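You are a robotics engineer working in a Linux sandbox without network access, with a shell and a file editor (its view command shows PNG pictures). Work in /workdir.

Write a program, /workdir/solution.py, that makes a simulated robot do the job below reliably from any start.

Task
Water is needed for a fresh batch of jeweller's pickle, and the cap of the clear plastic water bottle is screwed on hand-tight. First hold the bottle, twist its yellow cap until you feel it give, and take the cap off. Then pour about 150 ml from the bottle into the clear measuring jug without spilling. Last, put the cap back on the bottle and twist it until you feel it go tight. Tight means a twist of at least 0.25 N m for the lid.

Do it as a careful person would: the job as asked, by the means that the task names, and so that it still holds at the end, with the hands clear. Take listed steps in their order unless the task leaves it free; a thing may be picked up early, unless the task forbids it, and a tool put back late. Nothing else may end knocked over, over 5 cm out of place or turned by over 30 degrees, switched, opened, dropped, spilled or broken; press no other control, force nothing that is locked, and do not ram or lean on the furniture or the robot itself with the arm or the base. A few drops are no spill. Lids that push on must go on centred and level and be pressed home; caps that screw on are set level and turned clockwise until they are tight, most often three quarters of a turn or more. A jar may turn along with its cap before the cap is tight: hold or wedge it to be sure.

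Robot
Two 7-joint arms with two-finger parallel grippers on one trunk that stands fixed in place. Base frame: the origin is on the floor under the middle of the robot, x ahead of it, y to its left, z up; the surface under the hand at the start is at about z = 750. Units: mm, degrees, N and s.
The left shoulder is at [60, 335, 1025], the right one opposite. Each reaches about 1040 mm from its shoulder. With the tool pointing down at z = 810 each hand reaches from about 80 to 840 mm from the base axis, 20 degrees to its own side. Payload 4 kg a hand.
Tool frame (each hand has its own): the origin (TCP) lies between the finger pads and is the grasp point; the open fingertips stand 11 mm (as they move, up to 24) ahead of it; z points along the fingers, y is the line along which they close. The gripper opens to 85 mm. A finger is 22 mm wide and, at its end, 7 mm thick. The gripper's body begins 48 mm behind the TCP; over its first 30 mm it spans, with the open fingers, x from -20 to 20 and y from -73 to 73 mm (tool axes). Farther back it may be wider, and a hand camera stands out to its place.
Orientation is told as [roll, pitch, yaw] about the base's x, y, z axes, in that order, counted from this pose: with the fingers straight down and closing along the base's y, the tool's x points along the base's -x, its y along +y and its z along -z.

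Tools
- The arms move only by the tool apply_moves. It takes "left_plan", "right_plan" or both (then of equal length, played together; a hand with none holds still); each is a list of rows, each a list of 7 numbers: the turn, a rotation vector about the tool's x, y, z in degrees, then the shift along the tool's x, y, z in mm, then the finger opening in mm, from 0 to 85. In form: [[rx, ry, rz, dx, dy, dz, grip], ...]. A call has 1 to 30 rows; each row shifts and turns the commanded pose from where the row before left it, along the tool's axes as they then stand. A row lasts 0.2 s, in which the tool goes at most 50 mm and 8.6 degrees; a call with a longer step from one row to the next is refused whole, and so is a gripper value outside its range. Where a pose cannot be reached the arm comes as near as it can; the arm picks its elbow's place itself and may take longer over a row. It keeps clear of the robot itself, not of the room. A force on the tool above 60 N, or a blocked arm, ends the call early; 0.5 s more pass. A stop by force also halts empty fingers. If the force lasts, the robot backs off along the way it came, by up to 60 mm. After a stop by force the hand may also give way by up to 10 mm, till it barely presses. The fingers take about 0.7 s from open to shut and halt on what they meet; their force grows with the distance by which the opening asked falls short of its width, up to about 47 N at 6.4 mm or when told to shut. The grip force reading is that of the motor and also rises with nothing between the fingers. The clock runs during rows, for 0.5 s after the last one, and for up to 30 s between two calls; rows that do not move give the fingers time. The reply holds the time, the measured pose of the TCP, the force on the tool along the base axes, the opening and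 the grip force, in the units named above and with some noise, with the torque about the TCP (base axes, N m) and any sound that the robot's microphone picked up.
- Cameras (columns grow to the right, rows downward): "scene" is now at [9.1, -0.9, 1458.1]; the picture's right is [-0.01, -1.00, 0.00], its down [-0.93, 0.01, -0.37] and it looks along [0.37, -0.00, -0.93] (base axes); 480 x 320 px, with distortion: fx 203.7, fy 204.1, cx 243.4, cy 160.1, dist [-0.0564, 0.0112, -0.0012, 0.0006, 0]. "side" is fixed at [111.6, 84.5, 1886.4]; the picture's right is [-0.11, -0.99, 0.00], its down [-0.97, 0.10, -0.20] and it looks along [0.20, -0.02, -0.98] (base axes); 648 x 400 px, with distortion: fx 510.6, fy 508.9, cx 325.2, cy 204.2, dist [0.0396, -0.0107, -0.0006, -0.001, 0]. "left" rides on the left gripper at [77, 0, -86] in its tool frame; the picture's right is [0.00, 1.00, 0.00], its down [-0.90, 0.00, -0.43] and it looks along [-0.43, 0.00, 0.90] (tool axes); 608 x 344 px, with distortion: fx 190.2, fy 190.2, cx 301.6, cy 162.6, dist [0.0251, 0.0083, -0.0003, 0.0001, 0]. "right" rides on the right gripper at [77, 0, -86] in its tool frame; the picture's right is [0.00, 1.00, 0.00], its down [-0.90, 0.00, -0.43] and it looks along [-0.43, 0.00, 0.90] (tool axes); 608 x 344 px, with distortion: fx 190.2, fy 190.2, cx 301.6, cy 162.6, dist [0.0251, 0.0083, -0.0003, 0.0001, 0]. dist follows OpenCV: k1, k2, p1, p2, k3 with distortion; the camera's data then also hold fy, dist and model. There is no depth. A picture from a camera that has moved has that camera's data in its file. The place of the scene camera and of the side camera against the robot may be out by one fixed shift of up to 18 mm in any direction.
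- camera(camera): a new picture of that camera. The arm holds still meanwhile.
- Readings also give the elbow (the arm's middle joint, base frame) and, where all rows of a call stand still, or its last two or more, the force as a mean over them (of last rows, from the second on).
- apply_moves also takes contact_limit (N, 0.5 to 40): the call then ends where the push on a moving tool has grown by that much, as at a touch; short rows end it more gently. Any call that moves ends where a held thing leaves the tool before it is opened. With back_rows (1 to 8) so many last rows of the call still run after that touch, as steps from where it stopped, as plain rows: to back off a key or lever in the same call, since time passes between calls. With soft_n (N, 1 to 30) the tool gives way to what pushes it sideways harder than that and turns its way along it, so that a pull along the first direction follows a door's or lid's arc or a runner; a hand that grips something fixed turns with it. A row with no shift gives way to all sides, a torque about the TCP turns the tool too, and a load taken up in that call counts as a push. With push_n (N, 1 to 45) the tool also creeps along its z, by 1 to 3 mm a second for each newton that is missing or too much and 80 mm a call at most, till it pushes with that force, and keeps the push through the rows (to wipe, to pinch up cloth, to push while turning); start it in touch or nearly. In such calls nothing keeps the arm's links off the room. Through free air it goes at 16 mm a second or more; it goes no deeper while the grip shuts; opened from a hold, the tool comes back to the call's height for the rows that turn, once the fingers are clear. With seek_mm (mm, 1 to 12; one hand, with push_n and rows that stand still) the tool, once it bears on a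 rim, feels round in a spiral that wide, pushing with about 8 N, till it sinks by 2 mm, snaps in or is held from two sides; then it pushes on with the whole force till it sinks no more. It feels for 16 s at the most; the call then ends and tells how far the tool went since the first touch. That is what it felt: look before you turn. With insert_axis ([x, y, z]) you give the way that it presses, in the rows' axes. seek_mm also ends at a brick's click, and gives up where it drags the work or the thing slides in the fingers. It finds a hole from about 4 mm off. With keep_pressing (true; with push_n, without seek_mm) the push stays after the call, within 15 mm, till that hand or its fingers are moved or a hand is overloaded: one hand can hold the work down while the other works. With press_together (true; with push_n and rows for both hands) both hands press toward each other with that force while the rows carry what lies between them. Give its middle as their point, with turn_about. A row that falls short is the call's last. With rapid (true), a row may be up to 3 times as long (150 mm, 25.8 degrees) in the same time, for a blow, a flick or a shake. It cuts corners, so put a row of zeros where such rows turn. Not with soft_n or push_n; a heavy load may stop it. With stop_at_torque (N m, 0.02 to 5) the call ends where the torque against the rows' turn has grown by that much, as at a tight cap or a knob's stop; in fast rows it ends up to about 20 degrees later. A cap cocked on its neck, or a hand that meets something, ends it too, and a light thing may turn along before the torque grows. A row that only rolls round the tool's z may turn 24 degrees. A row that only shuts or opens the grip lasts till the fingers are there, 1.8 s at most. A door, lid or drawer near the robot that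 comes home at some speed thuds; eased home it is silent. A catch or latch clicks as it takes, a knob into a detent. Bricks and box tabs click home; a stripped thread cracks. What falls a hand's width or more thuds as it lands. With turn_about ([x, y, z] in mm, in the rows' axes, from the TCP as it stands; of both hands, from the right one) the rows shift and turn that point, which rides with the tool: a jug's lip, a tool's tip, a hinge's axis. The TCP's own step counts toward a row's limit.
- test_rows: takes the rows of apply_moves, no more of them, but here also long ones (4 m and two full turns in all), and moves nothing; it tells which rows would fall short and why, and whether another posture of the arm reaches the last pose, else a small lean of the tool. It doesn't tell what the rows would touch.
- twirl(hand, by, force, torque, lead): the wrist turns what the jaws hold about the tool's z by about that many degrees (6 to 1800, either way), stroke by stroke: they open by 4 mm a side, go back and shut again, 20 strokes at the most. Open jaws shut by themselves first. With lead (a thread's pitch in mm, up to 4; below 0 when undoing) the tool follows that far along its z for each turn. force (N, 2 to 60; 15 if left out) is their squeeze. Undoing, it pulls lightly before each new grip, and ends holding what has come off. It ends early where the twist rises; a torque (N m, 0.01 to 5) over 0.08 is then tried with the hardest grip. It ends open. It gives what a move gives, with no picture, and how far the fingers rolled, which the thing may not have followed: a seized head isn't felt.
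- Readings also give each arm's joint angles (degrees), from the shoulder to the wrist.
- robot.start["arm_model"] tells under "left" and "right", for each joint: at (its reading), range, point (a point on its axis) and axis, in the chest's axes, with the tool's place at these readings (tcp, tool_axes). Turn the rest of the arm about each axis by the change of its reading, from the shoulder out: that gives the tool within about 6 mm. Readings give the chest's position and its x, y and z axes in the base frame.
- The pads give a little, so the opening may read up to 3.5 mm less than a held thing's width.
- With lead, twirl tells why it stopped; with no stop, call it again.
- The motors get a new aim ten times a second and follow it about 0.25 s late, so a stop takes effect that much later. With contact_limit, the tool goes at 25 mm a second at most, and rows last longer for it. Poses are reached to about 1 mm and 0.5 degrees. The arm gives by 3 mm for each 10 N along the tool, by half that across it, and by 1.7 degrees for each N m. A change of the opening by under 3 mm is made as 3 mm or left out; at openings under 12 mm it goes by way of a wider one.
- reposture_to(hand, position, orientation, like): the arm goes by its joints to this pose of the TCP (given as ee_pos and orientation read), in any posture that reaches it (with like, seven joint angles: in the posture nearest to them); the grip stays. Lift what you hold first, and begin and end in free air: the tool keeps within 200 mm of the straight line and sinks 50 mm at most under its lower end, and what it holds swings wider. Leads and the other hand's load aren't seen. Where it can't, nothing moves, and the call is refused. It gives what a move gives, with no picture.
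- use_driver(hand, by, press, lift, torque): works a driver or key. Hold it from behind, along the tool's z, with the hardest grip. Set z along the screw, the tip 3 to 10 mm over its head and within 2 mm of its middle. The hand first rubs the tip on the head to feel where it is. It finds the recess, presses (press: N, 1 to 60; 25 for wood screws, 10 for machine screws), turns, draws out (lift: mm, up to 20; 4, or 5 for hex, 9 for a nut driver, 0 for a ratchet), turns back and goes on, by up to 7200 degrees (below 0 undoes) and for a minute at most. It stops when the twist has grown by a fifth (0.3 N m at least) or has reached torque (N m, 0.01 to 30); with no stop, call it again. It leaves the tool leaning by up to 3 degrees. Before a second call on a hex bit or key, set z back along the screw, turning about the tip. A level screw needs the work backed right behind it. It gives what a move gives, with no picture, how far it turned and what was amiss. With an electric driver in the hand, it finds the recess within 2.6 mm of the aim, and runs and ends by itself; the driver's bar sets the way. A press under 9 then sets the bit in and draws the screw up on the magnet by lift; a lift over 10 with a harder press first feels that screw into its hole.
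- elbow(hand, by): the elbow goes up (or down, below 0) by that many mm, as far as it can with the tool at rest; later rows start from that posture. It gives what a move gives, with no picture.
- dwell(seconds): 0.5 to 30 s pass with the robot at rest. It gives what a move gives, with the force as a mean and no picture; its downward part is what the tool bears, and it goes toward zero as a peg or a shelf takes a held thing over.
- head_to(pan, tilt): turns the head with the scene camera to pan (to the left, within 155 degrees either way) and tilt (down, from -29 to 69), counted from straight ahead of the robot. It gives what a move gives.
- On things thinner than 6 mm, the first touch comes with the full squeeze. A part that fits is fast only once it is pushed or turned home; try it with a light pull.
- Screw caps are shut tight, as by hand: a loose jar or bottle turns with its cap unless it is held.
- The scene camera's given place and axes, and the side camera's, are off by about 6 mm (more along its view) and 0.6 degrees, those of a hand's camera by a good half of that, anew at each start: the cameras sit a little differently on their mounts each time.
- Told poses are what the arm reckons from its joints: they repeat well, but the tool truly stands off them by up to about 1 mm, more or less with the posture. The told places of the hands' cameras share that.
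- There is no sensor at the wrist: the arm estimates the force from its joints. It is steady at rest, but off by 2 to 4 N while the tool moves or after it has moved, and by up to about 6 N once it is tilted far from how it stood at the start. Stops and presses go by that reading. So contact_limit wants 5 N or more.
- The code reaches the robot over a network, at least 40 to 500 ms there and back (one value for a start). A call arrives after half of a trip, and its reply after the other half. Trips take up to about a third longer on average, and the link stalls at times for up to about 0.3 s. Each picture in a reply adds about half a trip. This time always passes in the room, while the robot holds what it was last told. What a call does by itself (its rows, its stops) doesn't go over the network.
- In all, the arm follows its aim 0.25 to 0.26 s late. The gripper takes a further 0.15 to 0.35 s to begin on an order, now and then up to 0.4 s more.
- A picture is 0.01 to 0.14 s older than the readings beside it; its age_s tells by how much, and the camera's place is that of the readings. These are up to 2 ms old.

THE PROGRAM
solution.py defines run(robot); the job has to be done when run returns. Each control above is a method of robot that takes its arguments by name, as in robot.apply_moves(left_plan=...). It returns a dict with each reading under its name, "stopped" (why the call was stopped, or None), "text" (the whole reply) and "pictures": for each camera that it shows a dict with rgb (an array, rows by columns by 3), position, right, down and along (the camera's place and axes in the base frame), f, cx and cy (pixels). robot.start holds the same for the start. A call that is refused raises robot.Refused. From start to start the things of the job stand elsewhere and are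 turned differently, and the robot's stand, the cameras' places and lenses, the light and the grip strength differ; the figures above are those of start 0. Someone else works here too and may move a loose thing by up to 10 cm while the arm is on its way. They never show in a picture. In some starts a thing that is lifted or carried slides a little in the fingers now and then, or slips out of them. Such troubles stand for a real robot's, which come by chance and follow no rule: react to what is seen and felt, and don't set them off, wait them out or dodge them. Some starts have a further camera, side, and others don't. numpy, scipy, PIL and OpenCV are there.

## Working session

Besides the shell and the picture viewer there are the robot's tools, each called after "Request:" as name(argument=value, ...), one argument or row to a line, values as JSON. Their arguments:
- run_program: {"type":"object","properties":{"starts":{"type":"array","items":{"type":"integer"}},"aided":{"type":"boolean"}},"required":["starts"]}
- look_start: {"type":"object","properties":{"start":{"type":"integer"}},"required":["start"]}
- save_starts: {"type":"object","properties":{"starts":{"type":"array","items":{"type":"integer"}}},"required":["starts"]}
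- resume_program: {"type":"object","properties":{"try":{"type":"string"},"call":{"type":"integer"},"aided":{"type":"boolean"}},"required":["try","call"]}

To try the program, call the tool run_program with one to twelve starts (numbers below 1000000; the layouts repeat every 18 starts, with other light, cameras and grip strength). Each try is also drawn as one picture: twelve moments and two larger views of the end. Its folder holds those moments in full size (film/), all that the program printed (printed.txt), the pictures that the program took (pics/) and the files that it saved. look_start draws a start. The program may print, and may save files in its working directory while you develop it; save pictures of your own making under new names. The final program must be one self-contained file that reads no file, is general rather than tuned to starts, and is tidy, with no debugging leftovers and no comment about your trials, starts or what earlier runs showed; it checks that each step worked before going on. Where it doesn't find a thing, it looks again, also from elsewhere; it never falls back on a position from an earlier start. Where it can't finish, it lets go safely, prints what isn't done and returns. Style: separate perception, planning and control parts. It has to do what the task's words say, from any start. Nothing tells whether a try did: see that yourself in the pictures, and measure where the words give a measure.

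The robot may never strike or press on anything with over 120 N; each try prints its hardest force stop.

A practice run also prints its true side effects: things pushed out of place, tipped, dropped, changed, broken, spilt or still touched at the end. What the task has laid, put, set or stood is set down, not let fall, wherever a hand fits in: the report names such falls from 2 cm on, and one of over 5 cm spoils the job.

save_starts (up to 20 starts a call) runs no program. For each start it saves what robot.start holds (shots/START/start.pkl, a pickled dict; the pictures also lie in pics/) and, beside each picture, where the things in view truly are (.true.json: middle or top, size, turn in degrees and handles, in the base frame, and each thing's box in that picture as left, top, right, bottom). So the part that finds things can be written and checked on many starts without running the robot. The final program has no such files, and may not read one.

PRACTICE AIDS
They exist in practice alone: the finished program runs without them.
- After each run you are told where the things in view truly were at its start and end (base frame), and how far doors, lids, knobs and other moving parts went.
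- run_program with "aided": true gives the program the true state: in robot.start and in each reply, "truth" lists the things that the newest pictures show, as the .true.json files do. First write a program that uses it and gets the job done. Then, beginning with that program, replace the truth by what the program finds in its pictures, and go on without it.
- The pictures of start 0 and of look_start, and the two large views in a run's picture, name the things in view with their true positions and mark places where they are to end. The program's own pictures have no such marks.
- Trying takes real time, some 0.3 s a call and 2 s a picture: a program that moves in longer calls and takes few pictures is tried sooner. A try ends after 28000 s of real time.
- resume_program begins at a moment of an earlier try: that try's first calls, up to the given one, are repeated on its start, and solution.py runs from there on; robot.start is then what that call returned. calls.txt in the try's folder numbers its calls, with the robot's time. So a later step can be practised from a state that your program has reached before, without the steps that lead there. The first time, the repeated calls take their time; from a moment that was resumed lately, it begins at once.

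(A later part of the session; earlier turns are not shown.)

```bash
cd /workdir; cat dev/build.sh; wc -l src/main.py; sed -n 1,520p src/main.py
```

```text
#!/bin/sh
cat /workdir/src/main.py /workdir/src/devtail.py > /workdir/solution.py && python3 -m py_compile /workdir/solution.py
1239 src/main.py
"""Uncap the water bottle, pour 150 ml into the measuring jug, and cap the bottle again.

The left hand holds the bottle from the side and reads its water level with the hand camera;
the right hand works the cap from above. Units: mm, degrees, ml, N and N m, in the base frame.
"""
from contextlib import suppress
from functools import cached_property
from typing import NamedTuple

import cv2
import numpy as np
from scipy import ndimage, optimize
from scipy.spatial.transform import Rotation

# ======================================================================================
# The things and the robot
# ======================================================================================

TABLE = 750.0
DOSE = 150.0
DOSE_TOLERANCE = 8.0
TIGHT_TORQUE = 0.6
LOOSE_TORQUE = 0.4


class Band(NamedTuple):
    """An upright yellow cylinder on the bottle; heights count from the bottle's foot."""
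    radius: float
    bottom: float
    top: float


CAP = Band(15.5, 198.0, 215.5)  # with the tamper ring under it
RING = Band(15.0, 197.5, 202.0)  # stays on the neck
CAP_WIDTH = 31.3
CAP_LEAD = 3.2
CAP_GRIP_HEIGHT = TABLE + 226.0
CAP_SUNK = 6.0  # a loose cap lies lower than this, once it is over the neck and not on its rim

BOTTLE_RADIUS = 32.0
BOTTLE_WIDTH = 59.0
MOUTH_HEIGHT = 212.0
MOUTH_RADIUS = 11.5
INSIDE_HEIGHTS = (2.0, 128.0, 134.0, 140.0, 150.0, 160.0, 170.0, 180.0, 188.0, MOUTH_HEIGHT)
INSIDE_RADII = (30.0, 30.0, 29.2, 27.7, 24.0, 20.0, 16.0, 12.5, MOUTH_RADIUS, MOUTH_RADIUS)
BODY_GRIP_HEIGHT = 114.0
BODY_GRIP_PITCH = 15.0

JUG_RIM = (58.5, 142.0)  # radius and height
JUG_FOOT = (48.5, 4.0)
JUG_SUPPORT = 0.55  # of its edges in a picture
WATER_CONTRAST = 0.025

LOOK_HEIGHT = TABLE + 300.0
TRAVEL_HEIGHT = TABLE + 380.0
JUG_AREA = ((390.0, -100.0), (240.0, 480.0))  # middle and half sizes
JUG_SPOTS = ((360.0, -380.0), (360.0, -120.0))  # to search from
BOTTLE_SPOTS = ((340.0, 40.0), (340.0, 300.0))

SHOULDER = {"left": np.array([60.0, 332.0, 1025.0]), "right": np.array([60.0, -332.0, 1025.0])}
UPPER_ARM, FOREARM, HAND_LENGTH = 420.8, 314.3, 309.5
# Distance behind the TCP, half width and half thickness of the open hand and the wrist.
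HAND_OUTLINE = ((-11, 55, 11), (20, 65, 15), (50, 75, 20), (80, 75, 25), (110, 60, 40),
                (150, 48, 48), (190, 48, 48), (230, 48, 48), (270, 52, 52), (310, 55, 55),
                (350, 45, 45))
OPEN = 85.0
UP = np.array([0.0, 0.0, 1.0])
FINGERS_DOWN = np.diag([-1.0, 1.0, -1.0])


class Trouble(Exception):
    """A step did not work and could not be put right."""


# ======================================================================================
# Geometry
# ======================================================================================

class Pose(NamedTuple):
    position: np.ndarray
    rotation: np.ndarray

    def shifted(self, shift):
        return Pose(self.position + shift, self.rotation)

    def at_height(self, height):
        return Pose(point(self.position, height), self.rotation)

    def rolled(self, angle):
        return Pose(self.position, self.rotation @ turn(UP, angle))

    def to_base(self, points):
        return self.position + np.asarray(points, float) @ self.rotation.T

    def to_tool(self, points):
        return (np.asarray(points, float) - self.position) @ self.rotation


def point(place, height):
    return np.array([place[0], place[1], height], float)


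def heading(azimuth):
    angle = np.radians(azimuth)
    return np.stack([np.cos(angle), np.sin(angle), np.zeros_like(angle)], -1)


def turn(axis, angle):
    return Rotation.from_rotvec(np.asarray(axis, float) * angle, degrees=True).as_matrix()


def turn_between(first, second):
    return Rotation.from_matrix(first.T @ second).as_rotvec(degrees=True)


def distance(first, second):
    return np.linalg.norm(np.subtract(first, second), axis=-1)


def wrap(angle):
    return (angle + 180.0) % 360.0 - 180.0


def grid(xs, ys):
    return np.stack(np.meshgrid(xs, ys, indexing="ij"), -1).astype(float)


def lifted(places, height):
    return np.concatenate([places, np.full(places.shape[:-1] + (1,), float(height))], -1)


# ======================================================================================
# Perception
# ======================================================================================

class Blob(NamedTuple):
    """The convex outline of a yellow patch in a picture, in pixels."""
    middle: np.ndarray
    area: float
    width: float
    bottom: float
    colour: float = 1.0


def outline_of(pixels):
    moments = cv2.moments(cv2.convexHull(np.asarray(pixels, np.float32)))
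    area = max(moments["m00"], 1e-6)
    middle = np.array([moments["m10"], moments["m01"]]) / area
    return Blob(middle, area, np.ptp(pixels[:, 0]), pixels[:, 1].max())


class View:
    """A picture with its camera model and the images that are derived from it."""

    def __init__(self, picture):
        self.rgb = np.asarray(picture["rgb"], np.float32)
        self.origin = np.array(picture["position"], float)
        self.axes = np.array([picture["right"], picture["down"], picture["along"]], float)
        self.focal = np.array([picture["f"], picture.get("fy", picture["f"])], float)
        self.centre = np.array([picture["cx"], picture["cy"]], float)
        self.lens = np.array(picture.get("dist", np.zeros(5)), float)

    def _distort(self, flat):
        k1, k2, p1, p2, k3 = self.lens
        x, y = flat[..., 0], flat[..., 1]
        r2 = x * x + y * y
        gain = 1 + r2 * (k1 + r2 * (k2 + r2 * k3))
        return np.stack([x * gain + 2 * p1 * x * y + p2 * (r2 + 2 * x * x),
                         y * gain + p1 * (r2 + 2 * y * y) + 2 * p2 * x * y], -1)

    def project(self, points):
        """Pixels of points; what lies far outside the field of view lands outside the picture."""
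        local = (np.asarray(points, float) - self.origin) @ self.axes.T
        flat = local[..., :2] / np.maximum(local[..., 2:], 1e-3)
        outside = (flat ** 2).sum(-1, keepdims=True) > 5.0
        return np.where(outside, -999.0, self.centre + self.focal * self._distort(flat))

    def ray(self, pixel):
        seen = (np.asarray(pixel, float) - self.centre) / self.focal
        flat = seen
        for _ in range(12):
            flat = flat + seen - self._distort(flat)
        direction = np.append(flat, 1.0) @ self.axes
        return direction / np.linalg.norm(direction)

    @staticmethod
    def sample(image, pixels):
        """Values of an image at pixels, and zero outside it."""
        where = [pixels[..., 1], pixels[..., 0]]
        return ndimage.map_coordinates(image, where, order=1, output=np.float32)

    def _log(self, blur):
        return np.log(cv2.GaussianBlur(self.rgb, (0, 0), blur) + 6.0)

    @cached_property
    def yellow_blobs(self):
        """Patches of the cap's yellow, each cut out where its colour has fallen by half."""
        zoom = 2
        fine = cv2.resize(cv2.GaussianBlur(self.rgb, (0, 0), 0.7), None, fx=zoom, fy=zoom)
        red, green, blue = np.moveaxis(fine, -1, 0)
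        chroma = np.minimum(red, green) - blue
        purity = chroma / (np.maximum(red, green) + 12.0)
        pure = ndimage.binary_closing((purity > 0.38) & (green < 1.12 * red), np.ones((5, 5)))
        labels, _ = ndimage.label(pure)
        corners = np.array([[0.2, 0.2], [0.2, 0.8], [0.8, 0.2], [0.8, 0.8]])
        blobs = []
        for label, spans in enumerate(ndimage.find_objects(labels), 1):
            box = tuple(slice(max(span.start - 4, 0), span.stop + 4) for span in spans)
            core = labels[box] == label
            if core.sum() < 12 * zoom ** 2:
                continue
            ground, body = np.median(chroma[box][~core]), np.percentile(chroma[box][core], 25)
            rows, columns = np.nonzero(ndimage.binary_dilation(core, iterations=3)
                                       & (chroma[box] >= min(body, (ground + body) / 2)))
            pixels = np.column_stack([columns + box[1].start, rows + box[0].start])
            outline = outline_of((pixels[:, None] + corners).reshape(-1, 2) / zoom - 0.5)
            blobs.append(outline._replace(colour=np.percentile(purity[box][core], 80)))
        return blobs

    @cached_property
    def edge_field(self):
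        """Edge directions as doubled angles; faint and strong edges count almost alike."""
        grey = self._log(0.8).mean(-1)
        gx, gy = cv2.Sobel(grey, cv2.CV_32F, 1, 0), cv2.Sobel(grey, cv2.CV_32F, 0, 1)
        energy = gx * gx + gy * gy
        weight = 1.0 / (energy + 4.0 * np.median(energy) + 1e-9)
        return [cv2.GaussianBlur(part * weight, (0, 0), 1.0)
                for part in (gx * gx - gy * gy, 2 * gx * gy)]

    def edge_support(self, points, tangents):
        """How well the picture's edges run along a curve, point by point, from -1 to 1."""
        pixels = self.project(points)
        along = self.project(points + tangents) - pixels
        tx, ty = np.moveaxis(along / (np.linalg.norm(along, axis=-1, keepdims=True) + 1e-9), -1, 0)
        cosine, sine = (self.sample(part, pixels) for part in self.edge_field)
        return -(cosine * (tx * tx - ty * ty) + sine * 2 * tx * ty)

    @cached_property
    def water_tint(self):
        """Green against red, which tells water from air and is blind to the label's blue."""
        log = self._log(0.8)
        return log[..., 1] - log[..., 0]

    def bare_table(self, seeds):
        """Mask of the smooth, wood-coloured surface that most of the seed places lie on."""
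        log = self._log(1.2)
        features = np.dstack([log.mean(-1), log[..., 0] - log[..., 1], log[..., 1] - log[..., 2]])
        pixels = self.project(lifted(seeds, TABLE)).astype(int)
        columns, rows = pixels[((pixels >= 0) & (pixels < log.shape[1::-1])).all(-1)].T
        warm = features[rows, columns][features[rows, columns, 1] > 0.02]
        if len(warm) < 30:
            return np.zeros(log.shape[:2], np.float32)
        light, redness, yellowness = np.moveaxis(features - np.median(warm, 0), -1, 0)
        wooden = ((light > -0.9) & (light < 0.7) & (redness > -0.14) & (redness < 0.22)
                  & (abs(yellowness - 0.6 * redness) < 0.08))
        slopes = [cv2.Sobel(features * np.float32([1, 3, 3]), cv2.CV_32F, *order) / 8
                  for order in ((0, 1), (1, 0))]
        smooth = np.sqrt(np.square(slopes).sum((0, -1))) < 0.05
        labels, count = ndimage.label(ndimage.binary_opening(wooden & smooth, np.ones((3, 3))))
        seeded = np.bincount(labels[rows, columns], minlength=count + 1) > 0.12 * len(rows)
        seeded[0] = False
        rest, _ = ndimage.label(~seeded[labels], np.ones((3, 3)))
        specks = np.bincount(rest.ravel()) < 60
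        return (seeded[labels] | specks[rest]).astype(np.float32)


CIRCLE = heading(np.arange(0.0, 360.0, 9.0))


def band_outline(view, band, foot, axis=UP):
    """The outline that a band of the bottle has in a view."""
    across = CIRCLE - np.outer(CIRCLE @ axis, axis)
    rims = [foot + band.radius * across + height * axis for height in (band.bottom, band.top)]
    return outline_of(view.project(np.concatenate(rims)))


def place_from_above(view, blob, band):
    """Where a standing bottle is if the blob is its band, and the blob's relative size."""
    def on_band(pixel):
        ray = view.ray(pixel)
        drop = TABLE + (band.bottom + band.top) / 2 - view.origin[2]
        return (view.origin + ray * drop / min(ray[2], -0.05))[:2]

    seen = place = on_band(blob.middle)
    for _ in range(3):
        expected = band_outline(view, band, point(place, TABLE))
        place = place + seen - on_band(expected.middle)
    return place, np.sqrt(blob.area / expected.area)


def within_work_area(place):
    return 120.0 < place[0] < 700.0 and abs(place[1]) < 600.0


def cap_sightings(view):
    """Places where the view may show the cap, each with its likeness from 0 to 1."""
    sightings = []
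    for blob in view.yellow_blobs:
        place, size = place_from_above(view, blob, CAP)
        if within_work_area(place) and 0.5 < size < 1.5:
            colour = np.clip((blob.colour - 0.35) / 0.25, 0.1, 1.0)
            sightings.append((place, colour * np.exp(-(np.log(size) / 0.35) ** 2)))
    return sightings


def cap_candidates(views):
    """Places of the cap, those first on which the views agree best."""
    sightings = [cap_sightings(view) for view in views]

    def support(place):
        return sum(max((likeness * np.exp(-(distance(place, other) / 40.0) ** 2)
                        for other, likeness in seen), default=0.0) for seen in sightings)

    candidates = []
    for place in sorted((place for seen in sightings for place, _ in seen), key=support)[::-1]:
        if support(place) > 0.25 and all(distance(place, other) > 40.0 for other in candidates):
            candidates.append(place)
    return candidates


def cap_near(view, guess, reach=170.0):
    """The place of the cap in a near view from above, or None."""
    near = [(likeness * np.exp(-(distance(place, guess) / reach) ** 2), place)
            for place, likeness in cap_sightings(view)
            if likeness > 0.5 and distance(place, guess) < reach]
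    return max(near, key=lambda pair: pair[0])[1] if near else None


def band_offset(view, band, foot, axis=UP):
    """How far a band that the left camera sees from its side lies off its place, or None."""
    def misfit(offset, blob):
        expected = band_outline(view, band, foot + offset, axis)
        return [expected.middle[0] - blob.middle[0], expected.bottom - blob.bottom,
                expected.width - blob.width]

    width = band_outline(view, band, foot, axis).width
    fits = [optimize.least_squares(misfit, np.ones(3), diff_step=0.02, args=(blob,), max_nfev=20).x
            for blob in view.yellow_blobs if 0.6 * width < blob.width < 1.5 * width]
    return min(fits, key=np.linalg.norm, default=None)


def cap_is_at(view, place):
    """Whether a view from the side shows the cap at a place."""
    offset = band_offset(view, CAP, point(place, TABLE))
    if offset is None:
        return False
    sight = point(place, TABLE + CAP.bottom) - view.origin
    along = offset @ sight / (sight @ sight)
    note("approach", along, offset - along * sight)
    return abs(along) < 0.22 and np.linalg.norm(offset - along * sight) < 15.0


def held_cap_depth(view, hand):
    """How far ahead of the TCP the top of a held cap is, from its far edge, or None."""
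    width = band_outline(view, CAP, hand.position - (CAP.top + 10.0) * UP).width
    for blob in view.yellow_blobs:
        if 0.75 * width < blob.width < 1.3 * width:
            eye = hand.to_tool(view.origin)
            ray = view.ray((blob.middle[0], blob.bottom)) @ hand.rotation
            depth = eye[2] - (eye[0] + CAP.radius) * ray[2] / ray[0]
            if -25.0 < depth < 40.0:
                return depth
    return None


def jug_likeness(view, places):
    """Edge support for the jug's rim, foot and flanks, if it stood at each of the places."""
    feet = lifted(places, TABLE)[..., None, :]
    tangents = np.cross(UP, CIRCLE)
    score = sum(view.edge_support(feet + radius * CIRCLE + height * UP, tangents).mean(-1)
                for radius, height in (JUG_RIM, JUG_FOOT))
    flare = (JUG_RIM[0] - JUG_FOOT[0]) / (JUG_RIM[1] - JUG_FOOT[1])
    eye = view.origin - feet[..., 0, :]
    cone = (JUG_FOOT[0] + flare * eye[..., 2]) / np.maximum(np.hypot(eye[..., 0], eye[..., 1]), 1)
    spread = np.arccos(np.minimum(cone, 1.0))
    heights = np.linspace(10.0, JUG_RIM[1] - 7.0, 10)[:, None]
    for sign in (-1, 1):
        out = heading(np.degrees(np.arctan2(eye[..., 1], eye[..., 0]) + sign * spread))[..., None, :]
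        flank = feet + out * (JUG_FOOT[0] + flare * heights) + heights * UP
        score += 0.25 * (cone < 0.9) * view.edge_support(flank, out * flare + UP).mean(-1)
    return score


def best_jug_place(views, middle, span):
    """The likeliest place of the jug around a middle, and its mean support in the views."""
    steps = [np.arange(-half, half + 1.0, 5.0) for half in span]
    places = np.asarray(middle) + grid(*steps)
    score = sum(ndimage.maximum_filter(jug_likeness(view, places), 3) for view in views)
    score = ndimage.uniform_filter(score, 3) / len(views)
    best = np.unravel_index(np.argmax(score), score.shape)
    return places[best], score[best]


def water_level(view, foot):
    """Height of the water in the upright bottle, and the contrast of its surface's outline."""
    away = foot - view.origin
    arc = heading(np.degrees(np.arctan2(away[1], away[0])) + np.arange(-125.0, 126.0, 5.0))
    levels = np.arange(15.0, 175.0, 0.5)
    radii = np.interp(levels, INSIDE_HEIGHTS, INSIDE_RADII)
    rims = foot + levels[:, None, None] * UP + radii[:, None, None] * arc
    pixels = view.project(rims)
    outward = view.project(rims + arc) - pixels
    outward /= np.linalg.norm(outward, axis=-1, keepdims=True) + 1e-9
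    step = sum(-np.sign(margin) / 2 * view.sample(view.water_tint, pixels + margin * outward)
               for margin in (-2.0, -1.0, 1.0, 2.0))
    contrast = ndimage.gaussian_filter1d(np.clip(step, -0.08, 0.08).mean(-1), 2.0)
    best = np.argmax(contrast)
    return levels[best], contrast[best]


class Inspection(NamedTuple):
    """What the left camera shows of the open bottle; the slide is in the tool's axes."""
    volume: float
    slide: np.ndarray

    @property
    def has_slid(self):
        return np.hypot(self.slide[0] / 1.4, self.slide[2] / 3.0) > 1.0


class TableMap:
    """How tall things may be on each spot of the table, carved out of several views."""

    CELL = 5.0
    CORNER = np.array([-100.0, -750.0])
    LEVELS = (170.0, 130.0, 85.0, 45.0, 0.0)
    TALLEST = 200.0

    def __init__(self, views, bottle):
        self.places = self.CORNER + self.CELL * grid(np.arange(180), np.arange(310))
        seeds = self.places[distance(self.places, bottle) < 170.0]
        self.heights = np.full(self.places.shape[:2], self.TALLEST)
        for view in views:
            bare = view.bare_table(seeds)
            for level in self.LEVELS:
                seen = view.sample(bare, view.project(lifted(self.places, TABLE + level))) > 0.5
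                self.heights[seen] = np.minimum(self.heights[seen], level)
        self.heights[distance(self.places, bottle) < BOTTLE_RADIUS + 25.0] = 0.0
        self.bare = ndimage.binary_closing(self.heights == 0.0, np.ones((4, 4)))
        self.heights[self.bare] = 0.0
        self._clear_front()

    def _clear_front(self):
        """Nothing stands before the table's front edge, nor beside its front strip."""
        on_table = self.bare.sum(0) > 15
        if on_table.any():
            edge = int(np.median(self.bare.argmax(0)[on_table]))
            self.heights[:edge + 4] = 0.0
            self.heights[:edge + 30, np.flatnonzero(on_table)[-1] - 3:] = 0.0
            self.bare[:edge] = False

    def _cells(self, points):
        cells = np.rint((points[..., :2] - self.CORNER) / self.CELL).astype(int)
        return tuple(np.moveaxis(np.clip(cells, 0, np.array(self.bare.shape) - 1), -1, 0))

    def is_bare(self, points):
        return self.bare[self._cells(points)]

    def is_free(self, points):
        return self.heights[self._cells(points)] <= points[..., 2] - TABLE


# ======================================================================================
# Planning
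# ======================================================================================

def wrist_reach(side, pose):
    return distance(pose.position - HAND_LENGTH * pose.rotation[:, 2], SHOULDER[side])


def joint_angles(side, pose, flipped=False):
    """The posture with the elbow on top; flipped chooses the wrist's other branch."""
    reach = pose.position - HAND_LENGTH * pose.rotation[:, 2] - SHOULDER[side]
    span = np.clip(np.linalg.norm(reach), UPPER_ARM - FOREARM + 1, UPPER_ARM + FOREARM - 1)
    bend = np.arccos((span ** 2 - UPPER_ARM ** 2 - FOREARM ** 2) / (2 * UPPER_ARM * FOREARM))
    rise = np.arctan2(FOREARM * np.sin(bend), UPPER_ARM + FOREARM * np.cos(bend))
    swing = np.degrees(np.arctan2(reach[1], reach[0]))
    lean = np.degrees(np.arctan2(np.hypot(reach[0], reach[1]), reach[2]) - rise)
    forearm = turn(UP, swing) @ turn((0, 1, 0), lean + np.degrees(bend))
    hand = forearm.T @ pose.rotation @ turn(UP, 180.0)
    twist = np.degrees(np.arctan2(hand[1, 2], hand[0, 2]))
    nod = np.degrees(np.arccos(np.clip(hand[2, 2], -1.0, 1.0)))
    roll = np.degrees(np.arctan2(hand[2, 1], -hand[2, 0]))
    if flipped:
        twist, nod, roll = wrap(twist + 180.0), -nod, wrap(roll + 180.0)
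    sign = 1.0 if side == "left" else -1.0
    return np.array([-sign * swing, lean, 0.0, np.degrees(bend), sign * twist, nod, sign * roll])


def tool_pose(side, angles):
    """The pose that the joint angles give."""
    sign = 1.0 if side == "left" else -1.0
    q1, q2, q3, q4, q5, q6, q7 = angles
    upper = turn(UP, -sign * q1) @ turn((0, 1, 0), q2)
    fore = upper @ turn(UP, sign * q3) @ turn((0, 1, 0), q4)
    hand = fore @ turn(UP, sign * q5) @ turn((0, 1, 0), q6) @ turn(UP, sign * q7 + 180.0)
    links = UPPER_ARM * upper + FOREARM * fore + HAND_LENGTH * hand
    return Pose(SHOULDER[side] + links[:, 2], hand)


def overhead_pose(side, place, height, wrist=0.0):
    """Fingers straight down over a place, rolled so that the last joint stands at wrist."""
    pose = Pose(point(place, height), FINGERS_DOWN)
    sign = 1.0 if side == "left" else -1.0
    return pose.rolled(sign * (wrist - joint_angles(side, pose)[6]))


def body_grip(place, azimuth):
    """The left hand round the standing bottle, pointing along an azimuth, camera on top."""
    pitch = np.radians(BODY_GRIP_PITCH)
    along = heading(azimuth) * np.cos(pitch) - UP * np.sin(pitch)
    top = heading(azimuth) * np.sin(pitch) + UP * np.cos(pitch)
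    rotation = np.column_stack([top, np.cross(along, top), along])
    return Pose(point(place, TABLE + BODY_GRIP_HEIGHT), rotation)


def approach_pose(grip, back, up):
    level = point(grip.rotation[:, 2], 0.0)
    return grip.shifted(up * UP - back * level / np.linalg.norm(level))
```

```bash
cd /workdir; sed -n 520,900p src/main.py
```

```text
APPROACH = ((110.0, 150.0), (75.0, 75.0), (40.0, 15.0))  # back and up from the grip
FOOT_IN_TOOL = body_grip((0.0, 0.0), 0.0).to_tool(TABLE * UP)


def hand_underside(margin):
    return np.array([[-thickness, share * (width + margin), -behind]
                     for behind, width, thickness in HAND_OUTLINE
                     for share in (-1.0, -0.5, 0.0, 0.5, 1.0)])


def plan_work_place(table, bottle, jug):
    """The place nearest to the bottle where both hands can work on it, and the grip's azimuth."""
    steps = np.arange(-300.0, 301.0, 10.0)
    places = (bottle + grid(steps, steps)).reshape(-1, 2)
    places = places[distance(places, SHOULDER["right"][:2]) < 620.0]
    stays = distance(places, bottle) < 1.0
    disc = np.concatenate([radius * CIRCLE[::2, :2] for radius in (0.0, 25.0, 50.0)])
    fits = stays | (distance(places, jug) > 190.0)
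    for share in np.linspace(0.2, 1.0, 9):
        passed = bottle + share * (places - bottle)
        fits &= stays | (table.is_bare(passed[:, None] + disc).all(-1)
                         & (distance(passed, jug) > min(160.0, distance(bottle, jug) - 5.0)))
    places, stays = places[fits], stays[fits]
    options = []
    for azimuth in np.arange(-115.0, -54.0, 5.0):
        grip = body_grip((0.0, 0.0), azimuth)
        good = np.ones(len(places), bool)
        for back, up in APPROACH + ((0.0, 0.0),):
            pose = approach_pose(grip, back, up)
            hand = lifted(places, 0.0)[:, None] + pose.to_base(hand_underside(10.0))
            good &= table.is_free(hand).all(-1)
            good &= (distance(hand[..., :2], jug) > 110.0).all(-1)
            good &= wrist_reach("left", pose.shifted(lifted(places, 0.0))) > 280.0
        cost = distance(places, bottle) + 100.0 * ~stays + abs(azimuth + 90.0)
        options += [(value, azimuth, place) for value, place in zip(cost[good], places[good])]
    if not options:
        return None
    _, azimuth, place = min(options, key=lambda option: option[0])
    return place, azimuth


def standby_pose(jug):
    """Where the right hand keeps out of the left one's way, with the jug in its view."""
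    place = np.clip(jug[0], 280.0, 400.0), np.clip(jug[1] - 190.0, -620.0, -230.0)
    return Pose(point(place, TABLE + 330.0), FINGERS_DOWN).rolled(180.0)


SLICE = 0.5
SLICE_HEIGHTS = np.arange(INSIDE_HEIGHTS[0] + SLICE / 2, MOUTH_HEIGHT, SLICE)
SLICE_RADII = np.interp(SLICE_HEIGHTS, INSIDE_HEIGHTS, INSIDE_RADII)


def volume_below(level):
    volumes = np.cumsum(np.pi * SLICE_RADII ** 2) * SLICE / 1000.0
    return np.interp(level, SLICE_HEIGHTS + SLICE / 2, volumes)


def volume_kept(tilt):
    """What the open bottle can hold at a tilt from upright."""
    sine, cosine = np.sin(np.radians(tilt)), np.cos(np.radians(tilt))
    floor = SLICE_HEIGHTS * cosine - SLICE_RADII * sine
    surface = floor[SLICE_HEIGHTS > 150.0].max()
    wet = np.arccos(np.clip(1.0 - (surface - floor) / (SLICE_RADII * sine), -1.0, 1.0))
    return (SLICE_RADII ** 2 * (wet - np.sin(wet) * np.cos(wet))).sum() * SLICE / 1000.0


def tilt_keeping(volume):
    volume = np.clip(volume, volume_kept(104.0), volume_kept(20.0))
    return optimize.brentq(lambda tilt: volume_kept(tilt) - volume, 19.0, 105.0)


class Dosing:
    """Chooses the tilts that pour the dose, and learns from the levels that they leave."""

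    LAG = 2.0  # the water stops this many degrees before its surface reaches the lip
    FIRST_SHARE = 0.7

    def __init__(self, full):
        self.full = self.left = full
        self.lag = self.LAG

    @property
    def poured(self):
        return self.full - self.left

    def next_tilts(self):
        """The tilt at which the water starts to run, and the tilt to go to."""
        aim = DOSE if self.poured > 0.0 else self.FIRST_SHARE * DOSE
        return tilt_keeping(self.left) + self.lag, tilt_keeping(self.full - aim) + self.lag

    def learn(self, tilt, volume):
        """Take in a reading after a tilt, as far as it is believable."""
        if volume is not None:
            self.lag = np.clip(tilt - tilt_keeping(volume), self.LAG - 1.2, self.LAG + 1.2)
        self.left = min(self.left, volume_kept(tilt - self.lag))


class Pouring:
    """Poses of the left hand that roll the bottle onto one finger, with its lip over the jug."""

    LIP_SETBACK = 18.0
    FLOOR = TABLE + JUG_RIM[1] + 12.0
    SLIDE_MARGIN = 22.0

    def __init__(self, jug, azimuth):
        self.jug = jug
        self.upright = body_grip((0.0, 0.0), azimuth).rotation
        self.forward = heading(azimuth - 90.0)
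        foot = self.upright @ FOOT_IN_TOOL
        self.lip = foot + MOUTH_HEIGHT * UP + MOUTH_RADIUS * self.forward
        heel = foot - self.SLIDE_MARGIN * UP + BOTTLE_RADIUS * self.forward
        knuckles = [self.upright @ (0.0, side, -50.0) for side in (-68.0, 68.0)]
        self.extremes = np.array([heel] + knuckles)

    def pose(self, tilt):
        tip = turn(np.cross(UP, self.forward), tilt)
        position = point(self.jug, 0.0) - self.LIP_SETBACK * self.forward - tip @ self.lip
        height = self.FLOOR - (self.extremes @ tip.T)[:, 2].min()
        return Pose(point(position, height), tip @ self.upright)

    def tilt_of(self, pose):
        return np.linalg.norm(turn_between(self.upright, pose.rotation))

    def path(self, start, end, step):
        count = int(abs(end - start) / step) + 1
        return [self.pose(tilt) for tilt in np.linspace(start, end, count + 1)[1:]]

    def strain(self):
        """By how many degrees the arm's joints leave their easy ranges while it pours."""
        angles = np.array([joint_angles("left", self.pose(tilt), True) for tilt in range(0, 101, 10)])
        bend, twist, nod, roll = abs(angles[:, 3:]).T
        excess = (bend - 125.0, 50.0 - bend, twist - 115.0, 28.0 - nod, nod - 105.0, roll - 110.0)
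        return sum(max(values.max(), 0.0) for values in excess)


def plan_pouring(jug):
    azimuth = min(np.arange(-135.0, -74.0, 5.0),
                  key=lambda azimuth: Pouring(jug, azimuth).strain() + 0.1 * abs(azimuth + 95.0))
    return Pouring(jug, azimuth)


def carry_path(start, end):
    """A level way for the left hand between two upright poses, bowed away from its shoulder."""
    swing = turn_between(start.rotation, end.rotation)
    path = []
    for share in np.linspace(0.0, 1.0, 13)[1:-1]:
        pose = Pose(start.position + share * (end.position - start.position),
                    start.rotation @ turn(swing, share))
        while wrist_reach("left", pose) < 285.0:
            pose = pose.shifted((4.0, 0.0, 3.0))
        path.append(pose)
    return path + [end]


# ======================================================================================
# Control
# ======================================================================================

class Link:
    """The robot with its newest readings."""

    def __init__(self, robot):
        self.robot = robot
        self.readings = dict(robot.start)
        self.aims = {}  # the commanded poses, where they are known to differ from the measured ones

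    def call(self, control, **arguments):
        try:
            reply = getattr(self.robot, control)(**arguments)
        except self.robot.Refused as refusal:
            raise Trouble(f"the robot refused {control}: {refusal}") from refusal
        self.readings.update(reply)
        if reply.get("stopped") or "push_n" in arguments:
            self.aims.clear()
        return reply

    def look(self, camera):
        return View(self.call("camera", camera=camera)["pictures"][camera])


class Arm:
    """One arm, commanded by poses in the base frame."""

    def __init__(self, link, side):
        self.link, self.side = link, side
        self.opening = OPEN

    def reading(self, name):
        return np.array(self.link.readings[f"{self.side}_{name}"], float)

    @property
    def pose(self):
        rotation = Rotation.from_euler("xyz", self.reading("orientation"), degrees=True)
        return Pose(self.reading("ee_pos"), rotation.as_matrix() @ FINGERS_DOWN)

    @property
    def aim(self):
        return self.link.aims.get(self.side) or self.pose

    def look(self):
        return self.link.look(self.side)

    def play(self, steps, **limits):
        """Play rows of turns and shifts; True if a limit or an obstacle stopped them."""
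        aim = self.aim
        for step in np.array(steps, float):
            aim = Pose(aim.to_base(step[3:]), aim.rotation @ turn(step[:3], 1.0))
        self.link.aims[self.side] = aim
        rows = [[*map(float, step), self.opening] for step in steps]
        for first in range(0, len(rows), 30):
            plan = {f"{self.side}_plan": rows[first:first + 30]}
            if self.link.call("apply_moves", **plan, **limits)["stopped"]:
                return True
        return False

    def follow(self, path, speed=35.0, spin=6.0, **limits):
        """Pass through poses at up to speed mm and spin degrees a row; True if stopped."""
        steps, last = [], self.aim
        for pose in path:
            shift, swing = pose.position - last.position, turn_between(last.rotation, pose.rotation)
            count = int(max(np.linalg.norm(shift) / speed, np.linalg.norm(swing) / spin)) + 1
            for index in range(count):
                rotation = last.rotation @ turn(swing, index / count)
                steps.append([*(swing / count), *(shift @ rotation / count)])
            last = pose
        return self.play(steps, **limits)

    def go(self, *path, **pace):
        """Move through free air and check the arrival."""
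        if not self.follow(path, **pace) and not self.is_at(path[-1]):
            self.link.aims.pop(self.side)
            self.follow(path[-1:], **pace)
        if not self.is_at(path[-1]):
            raise Trouble(f"the {self.side} hand did not get to {path[-1].position.round()}")

    def is_at(self, pose):
        return (distance(self.pose.position, pose.position) < 4.0
                and np.linalg.norm(turn_between(self.pose.rotation, pose.rotation)) < 2.5)

    def _reposture(self, pose, like):
        angles = Rotation.from_matrix(pose.rotation @ FINGERS_DOWN).as_euler("xyz", degrees=True)
        self.link.call("reposture_to", hand=self.side, position=pose.position.tolist(),
                       orientation=angles.tolist(), like=like.tolist())
        self.link.aims[self.side] = pose

    def swing_to(self, pose, flipped=False):
        """Go by the joints to a pose in free air, in stages if the robot finds no way at once."""
        start, goal = self.reading("joint angles"), joint_angles(self.side, pose, flipped)
        try:
            self._reposture(pose, goal)
        except Trouble:
            floor = min(self.pose.position[2], pose.position[2])
            for share in (0.3, 0.7):
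                like = start + share * (goal - start)
                stage = tool_pose(self.side, like)
                self._reposture(stage.at_height(max(stage.position[2], floor)), like)
            self._reposture(pose, goal)
        if not self.is_at(pose):
            self.link.aims.pop(self.side)
            self.go(pose)

    def hover(self, place, height, wrist=0.0):
        self.swing_to(overhead_pose(self.side, place, height, wrist))

    def rise_to(self, height, **pace):
        if self.pose.position[2] < height:
            self.go(self.aim.at_height(height), **pace)

    def jaws(self, opening):
        self.opening = float(opening)
        self.rest(1)

    def holds(self, width):
        return abs(self.reading("width") - width) < 0.12 * width

    def shut_on(self, width):
        """Shut the fingers; True if they meet a thing of about that width."""
        self.jaws(0.0)
        return self.holds(width)

    def rest(self, rows, **limits):
        self.play(np.zeros((rows, 6)), **limits)


class Lookout:
    """Finds the jug and the bottle, and keeps the views that show the table as it now is."""

    def __init__(self, link):
        self.link = link
        self.views = [View(picture) for picture in link.readings["pictures"].values()]
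        self.jug = None
        self.jug_marks = {}  # by camera: where and how clearly it sees the jug from afar

    def look(self, camera):
        self.views.append(self.link.look(camera))
        return self.views[-1]

    def look_anew(self, arm, spots):
        """Forget the old views, and look from the head and from above each of the spots."""
        self.views = []
        for spot in spots:
            self.look("scene")
            arm.hover(spot, TRAVEL_HEIGHT)
            self.look(arm.side)

    def find_jug(self, arm):
        """Measure the jug from above, confirm it from afar, and leave the arm at standby."""
        self.link.call("head_to", pan=0.0, tilt=62.0)
        self.look("scene")
        for spots in ((), JUG_SPOTS, JUG_SPOTS[::-1]):
            if spots:
                self.look_anew(arm, spots)
            guess, _ = best_jug_place(self.views, *JUG_AREA)
            arm.hover(guess, LOOK_HEIGHT + 30.0)
            self.jug, support = best_jug_place([self.look(arm.side)], guess, (130.0, 130.0))
            arm.swing_to(standby_pose(self.jug))
            marks = {camera: best_jug_place([self.look(camera)], self.jug, (30.0, 30.0))
                     for camera in (arm.side, "scene")}
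            self.jug_marks = {camera: mark for camera, mark in marks.items() if mark[1] > JUG_SUPPORT}
            note("jug", guess, self.jug, support, list(marks.values()))
            if self.jug_marks and support > 0.8 * JUG_SUPPORT:
                return
        raise Trouble("the jug was not found")

    def jug_is_in_place(self):
        for camera, (place, support) in self.jug_marks.items():
            now = best_jug_place([self.link.look(camera)], place, (5.0, 5.0))[1]
            note("jug check", camera, now, support)
            if now > 0.7 * support:
                return True
        return False

    def sight_cap(self, arm, guess):
        """Measure the cap's place from two rolls of the hand, which cancels the camera's error."""
        places, rolls = [], []
        for wrist in (65.0, -65.0, 65.0, -65.0, 130.0, 0.0, -130.0):
            arm.hover(guess, LOOK_HEIGHT, wrist)
            place = cap_near(self.look(arm.side), guess)
            note("cap seen", arm.side, place)
            if place is None:
                continue
            if distance(place, guess) > 25.0:
                guess, places, rolls = place, [], []
                continue
            roll = arm.pose.rotation[:2, :2]
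            if places and abs(np.linalg.det(roll - rolls[-1])) > 1.0:
                error = np.linalg.solve(roll - rolls[-1], place - places[-1])
                note("cap", arm.side, place - roll @ error, error)
                if np.linalg.norm(error) < 14.0:
                    return place - roll @ error
            places.append(place)
            rolls.append(roll)
        return None

    def find_bottle(self, arm):
        for spots in ((), BOTTLE_SPOTS, BOTTLE_SPOTS[::-1]):
            if spots:
                self.look_anew(arm, spots)
            for guess in cap_candidates(self.views)[:2]:
                place = self.sight_cap(arm, guess)
                if place is not None:
                    return place
        raise Trouble("the bottle was not found")


class BottleHand(Arm):
    """The left hand: it holds the bottle, reads its water and tips it."""

    def __init__(self, link):
        super().__init__(link, "left")
        self.grip = None  # the pose round the standing bottle, while the hand is there
        self.ring = None  # where the camera sees the neck's ring in a good grip
        self.pouring = None  # set while the bottle is off the table

    @property
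    def bottle(self):
        return self.grip.to_base(FOOT_IN_TOOL)[:2]

    @property
```

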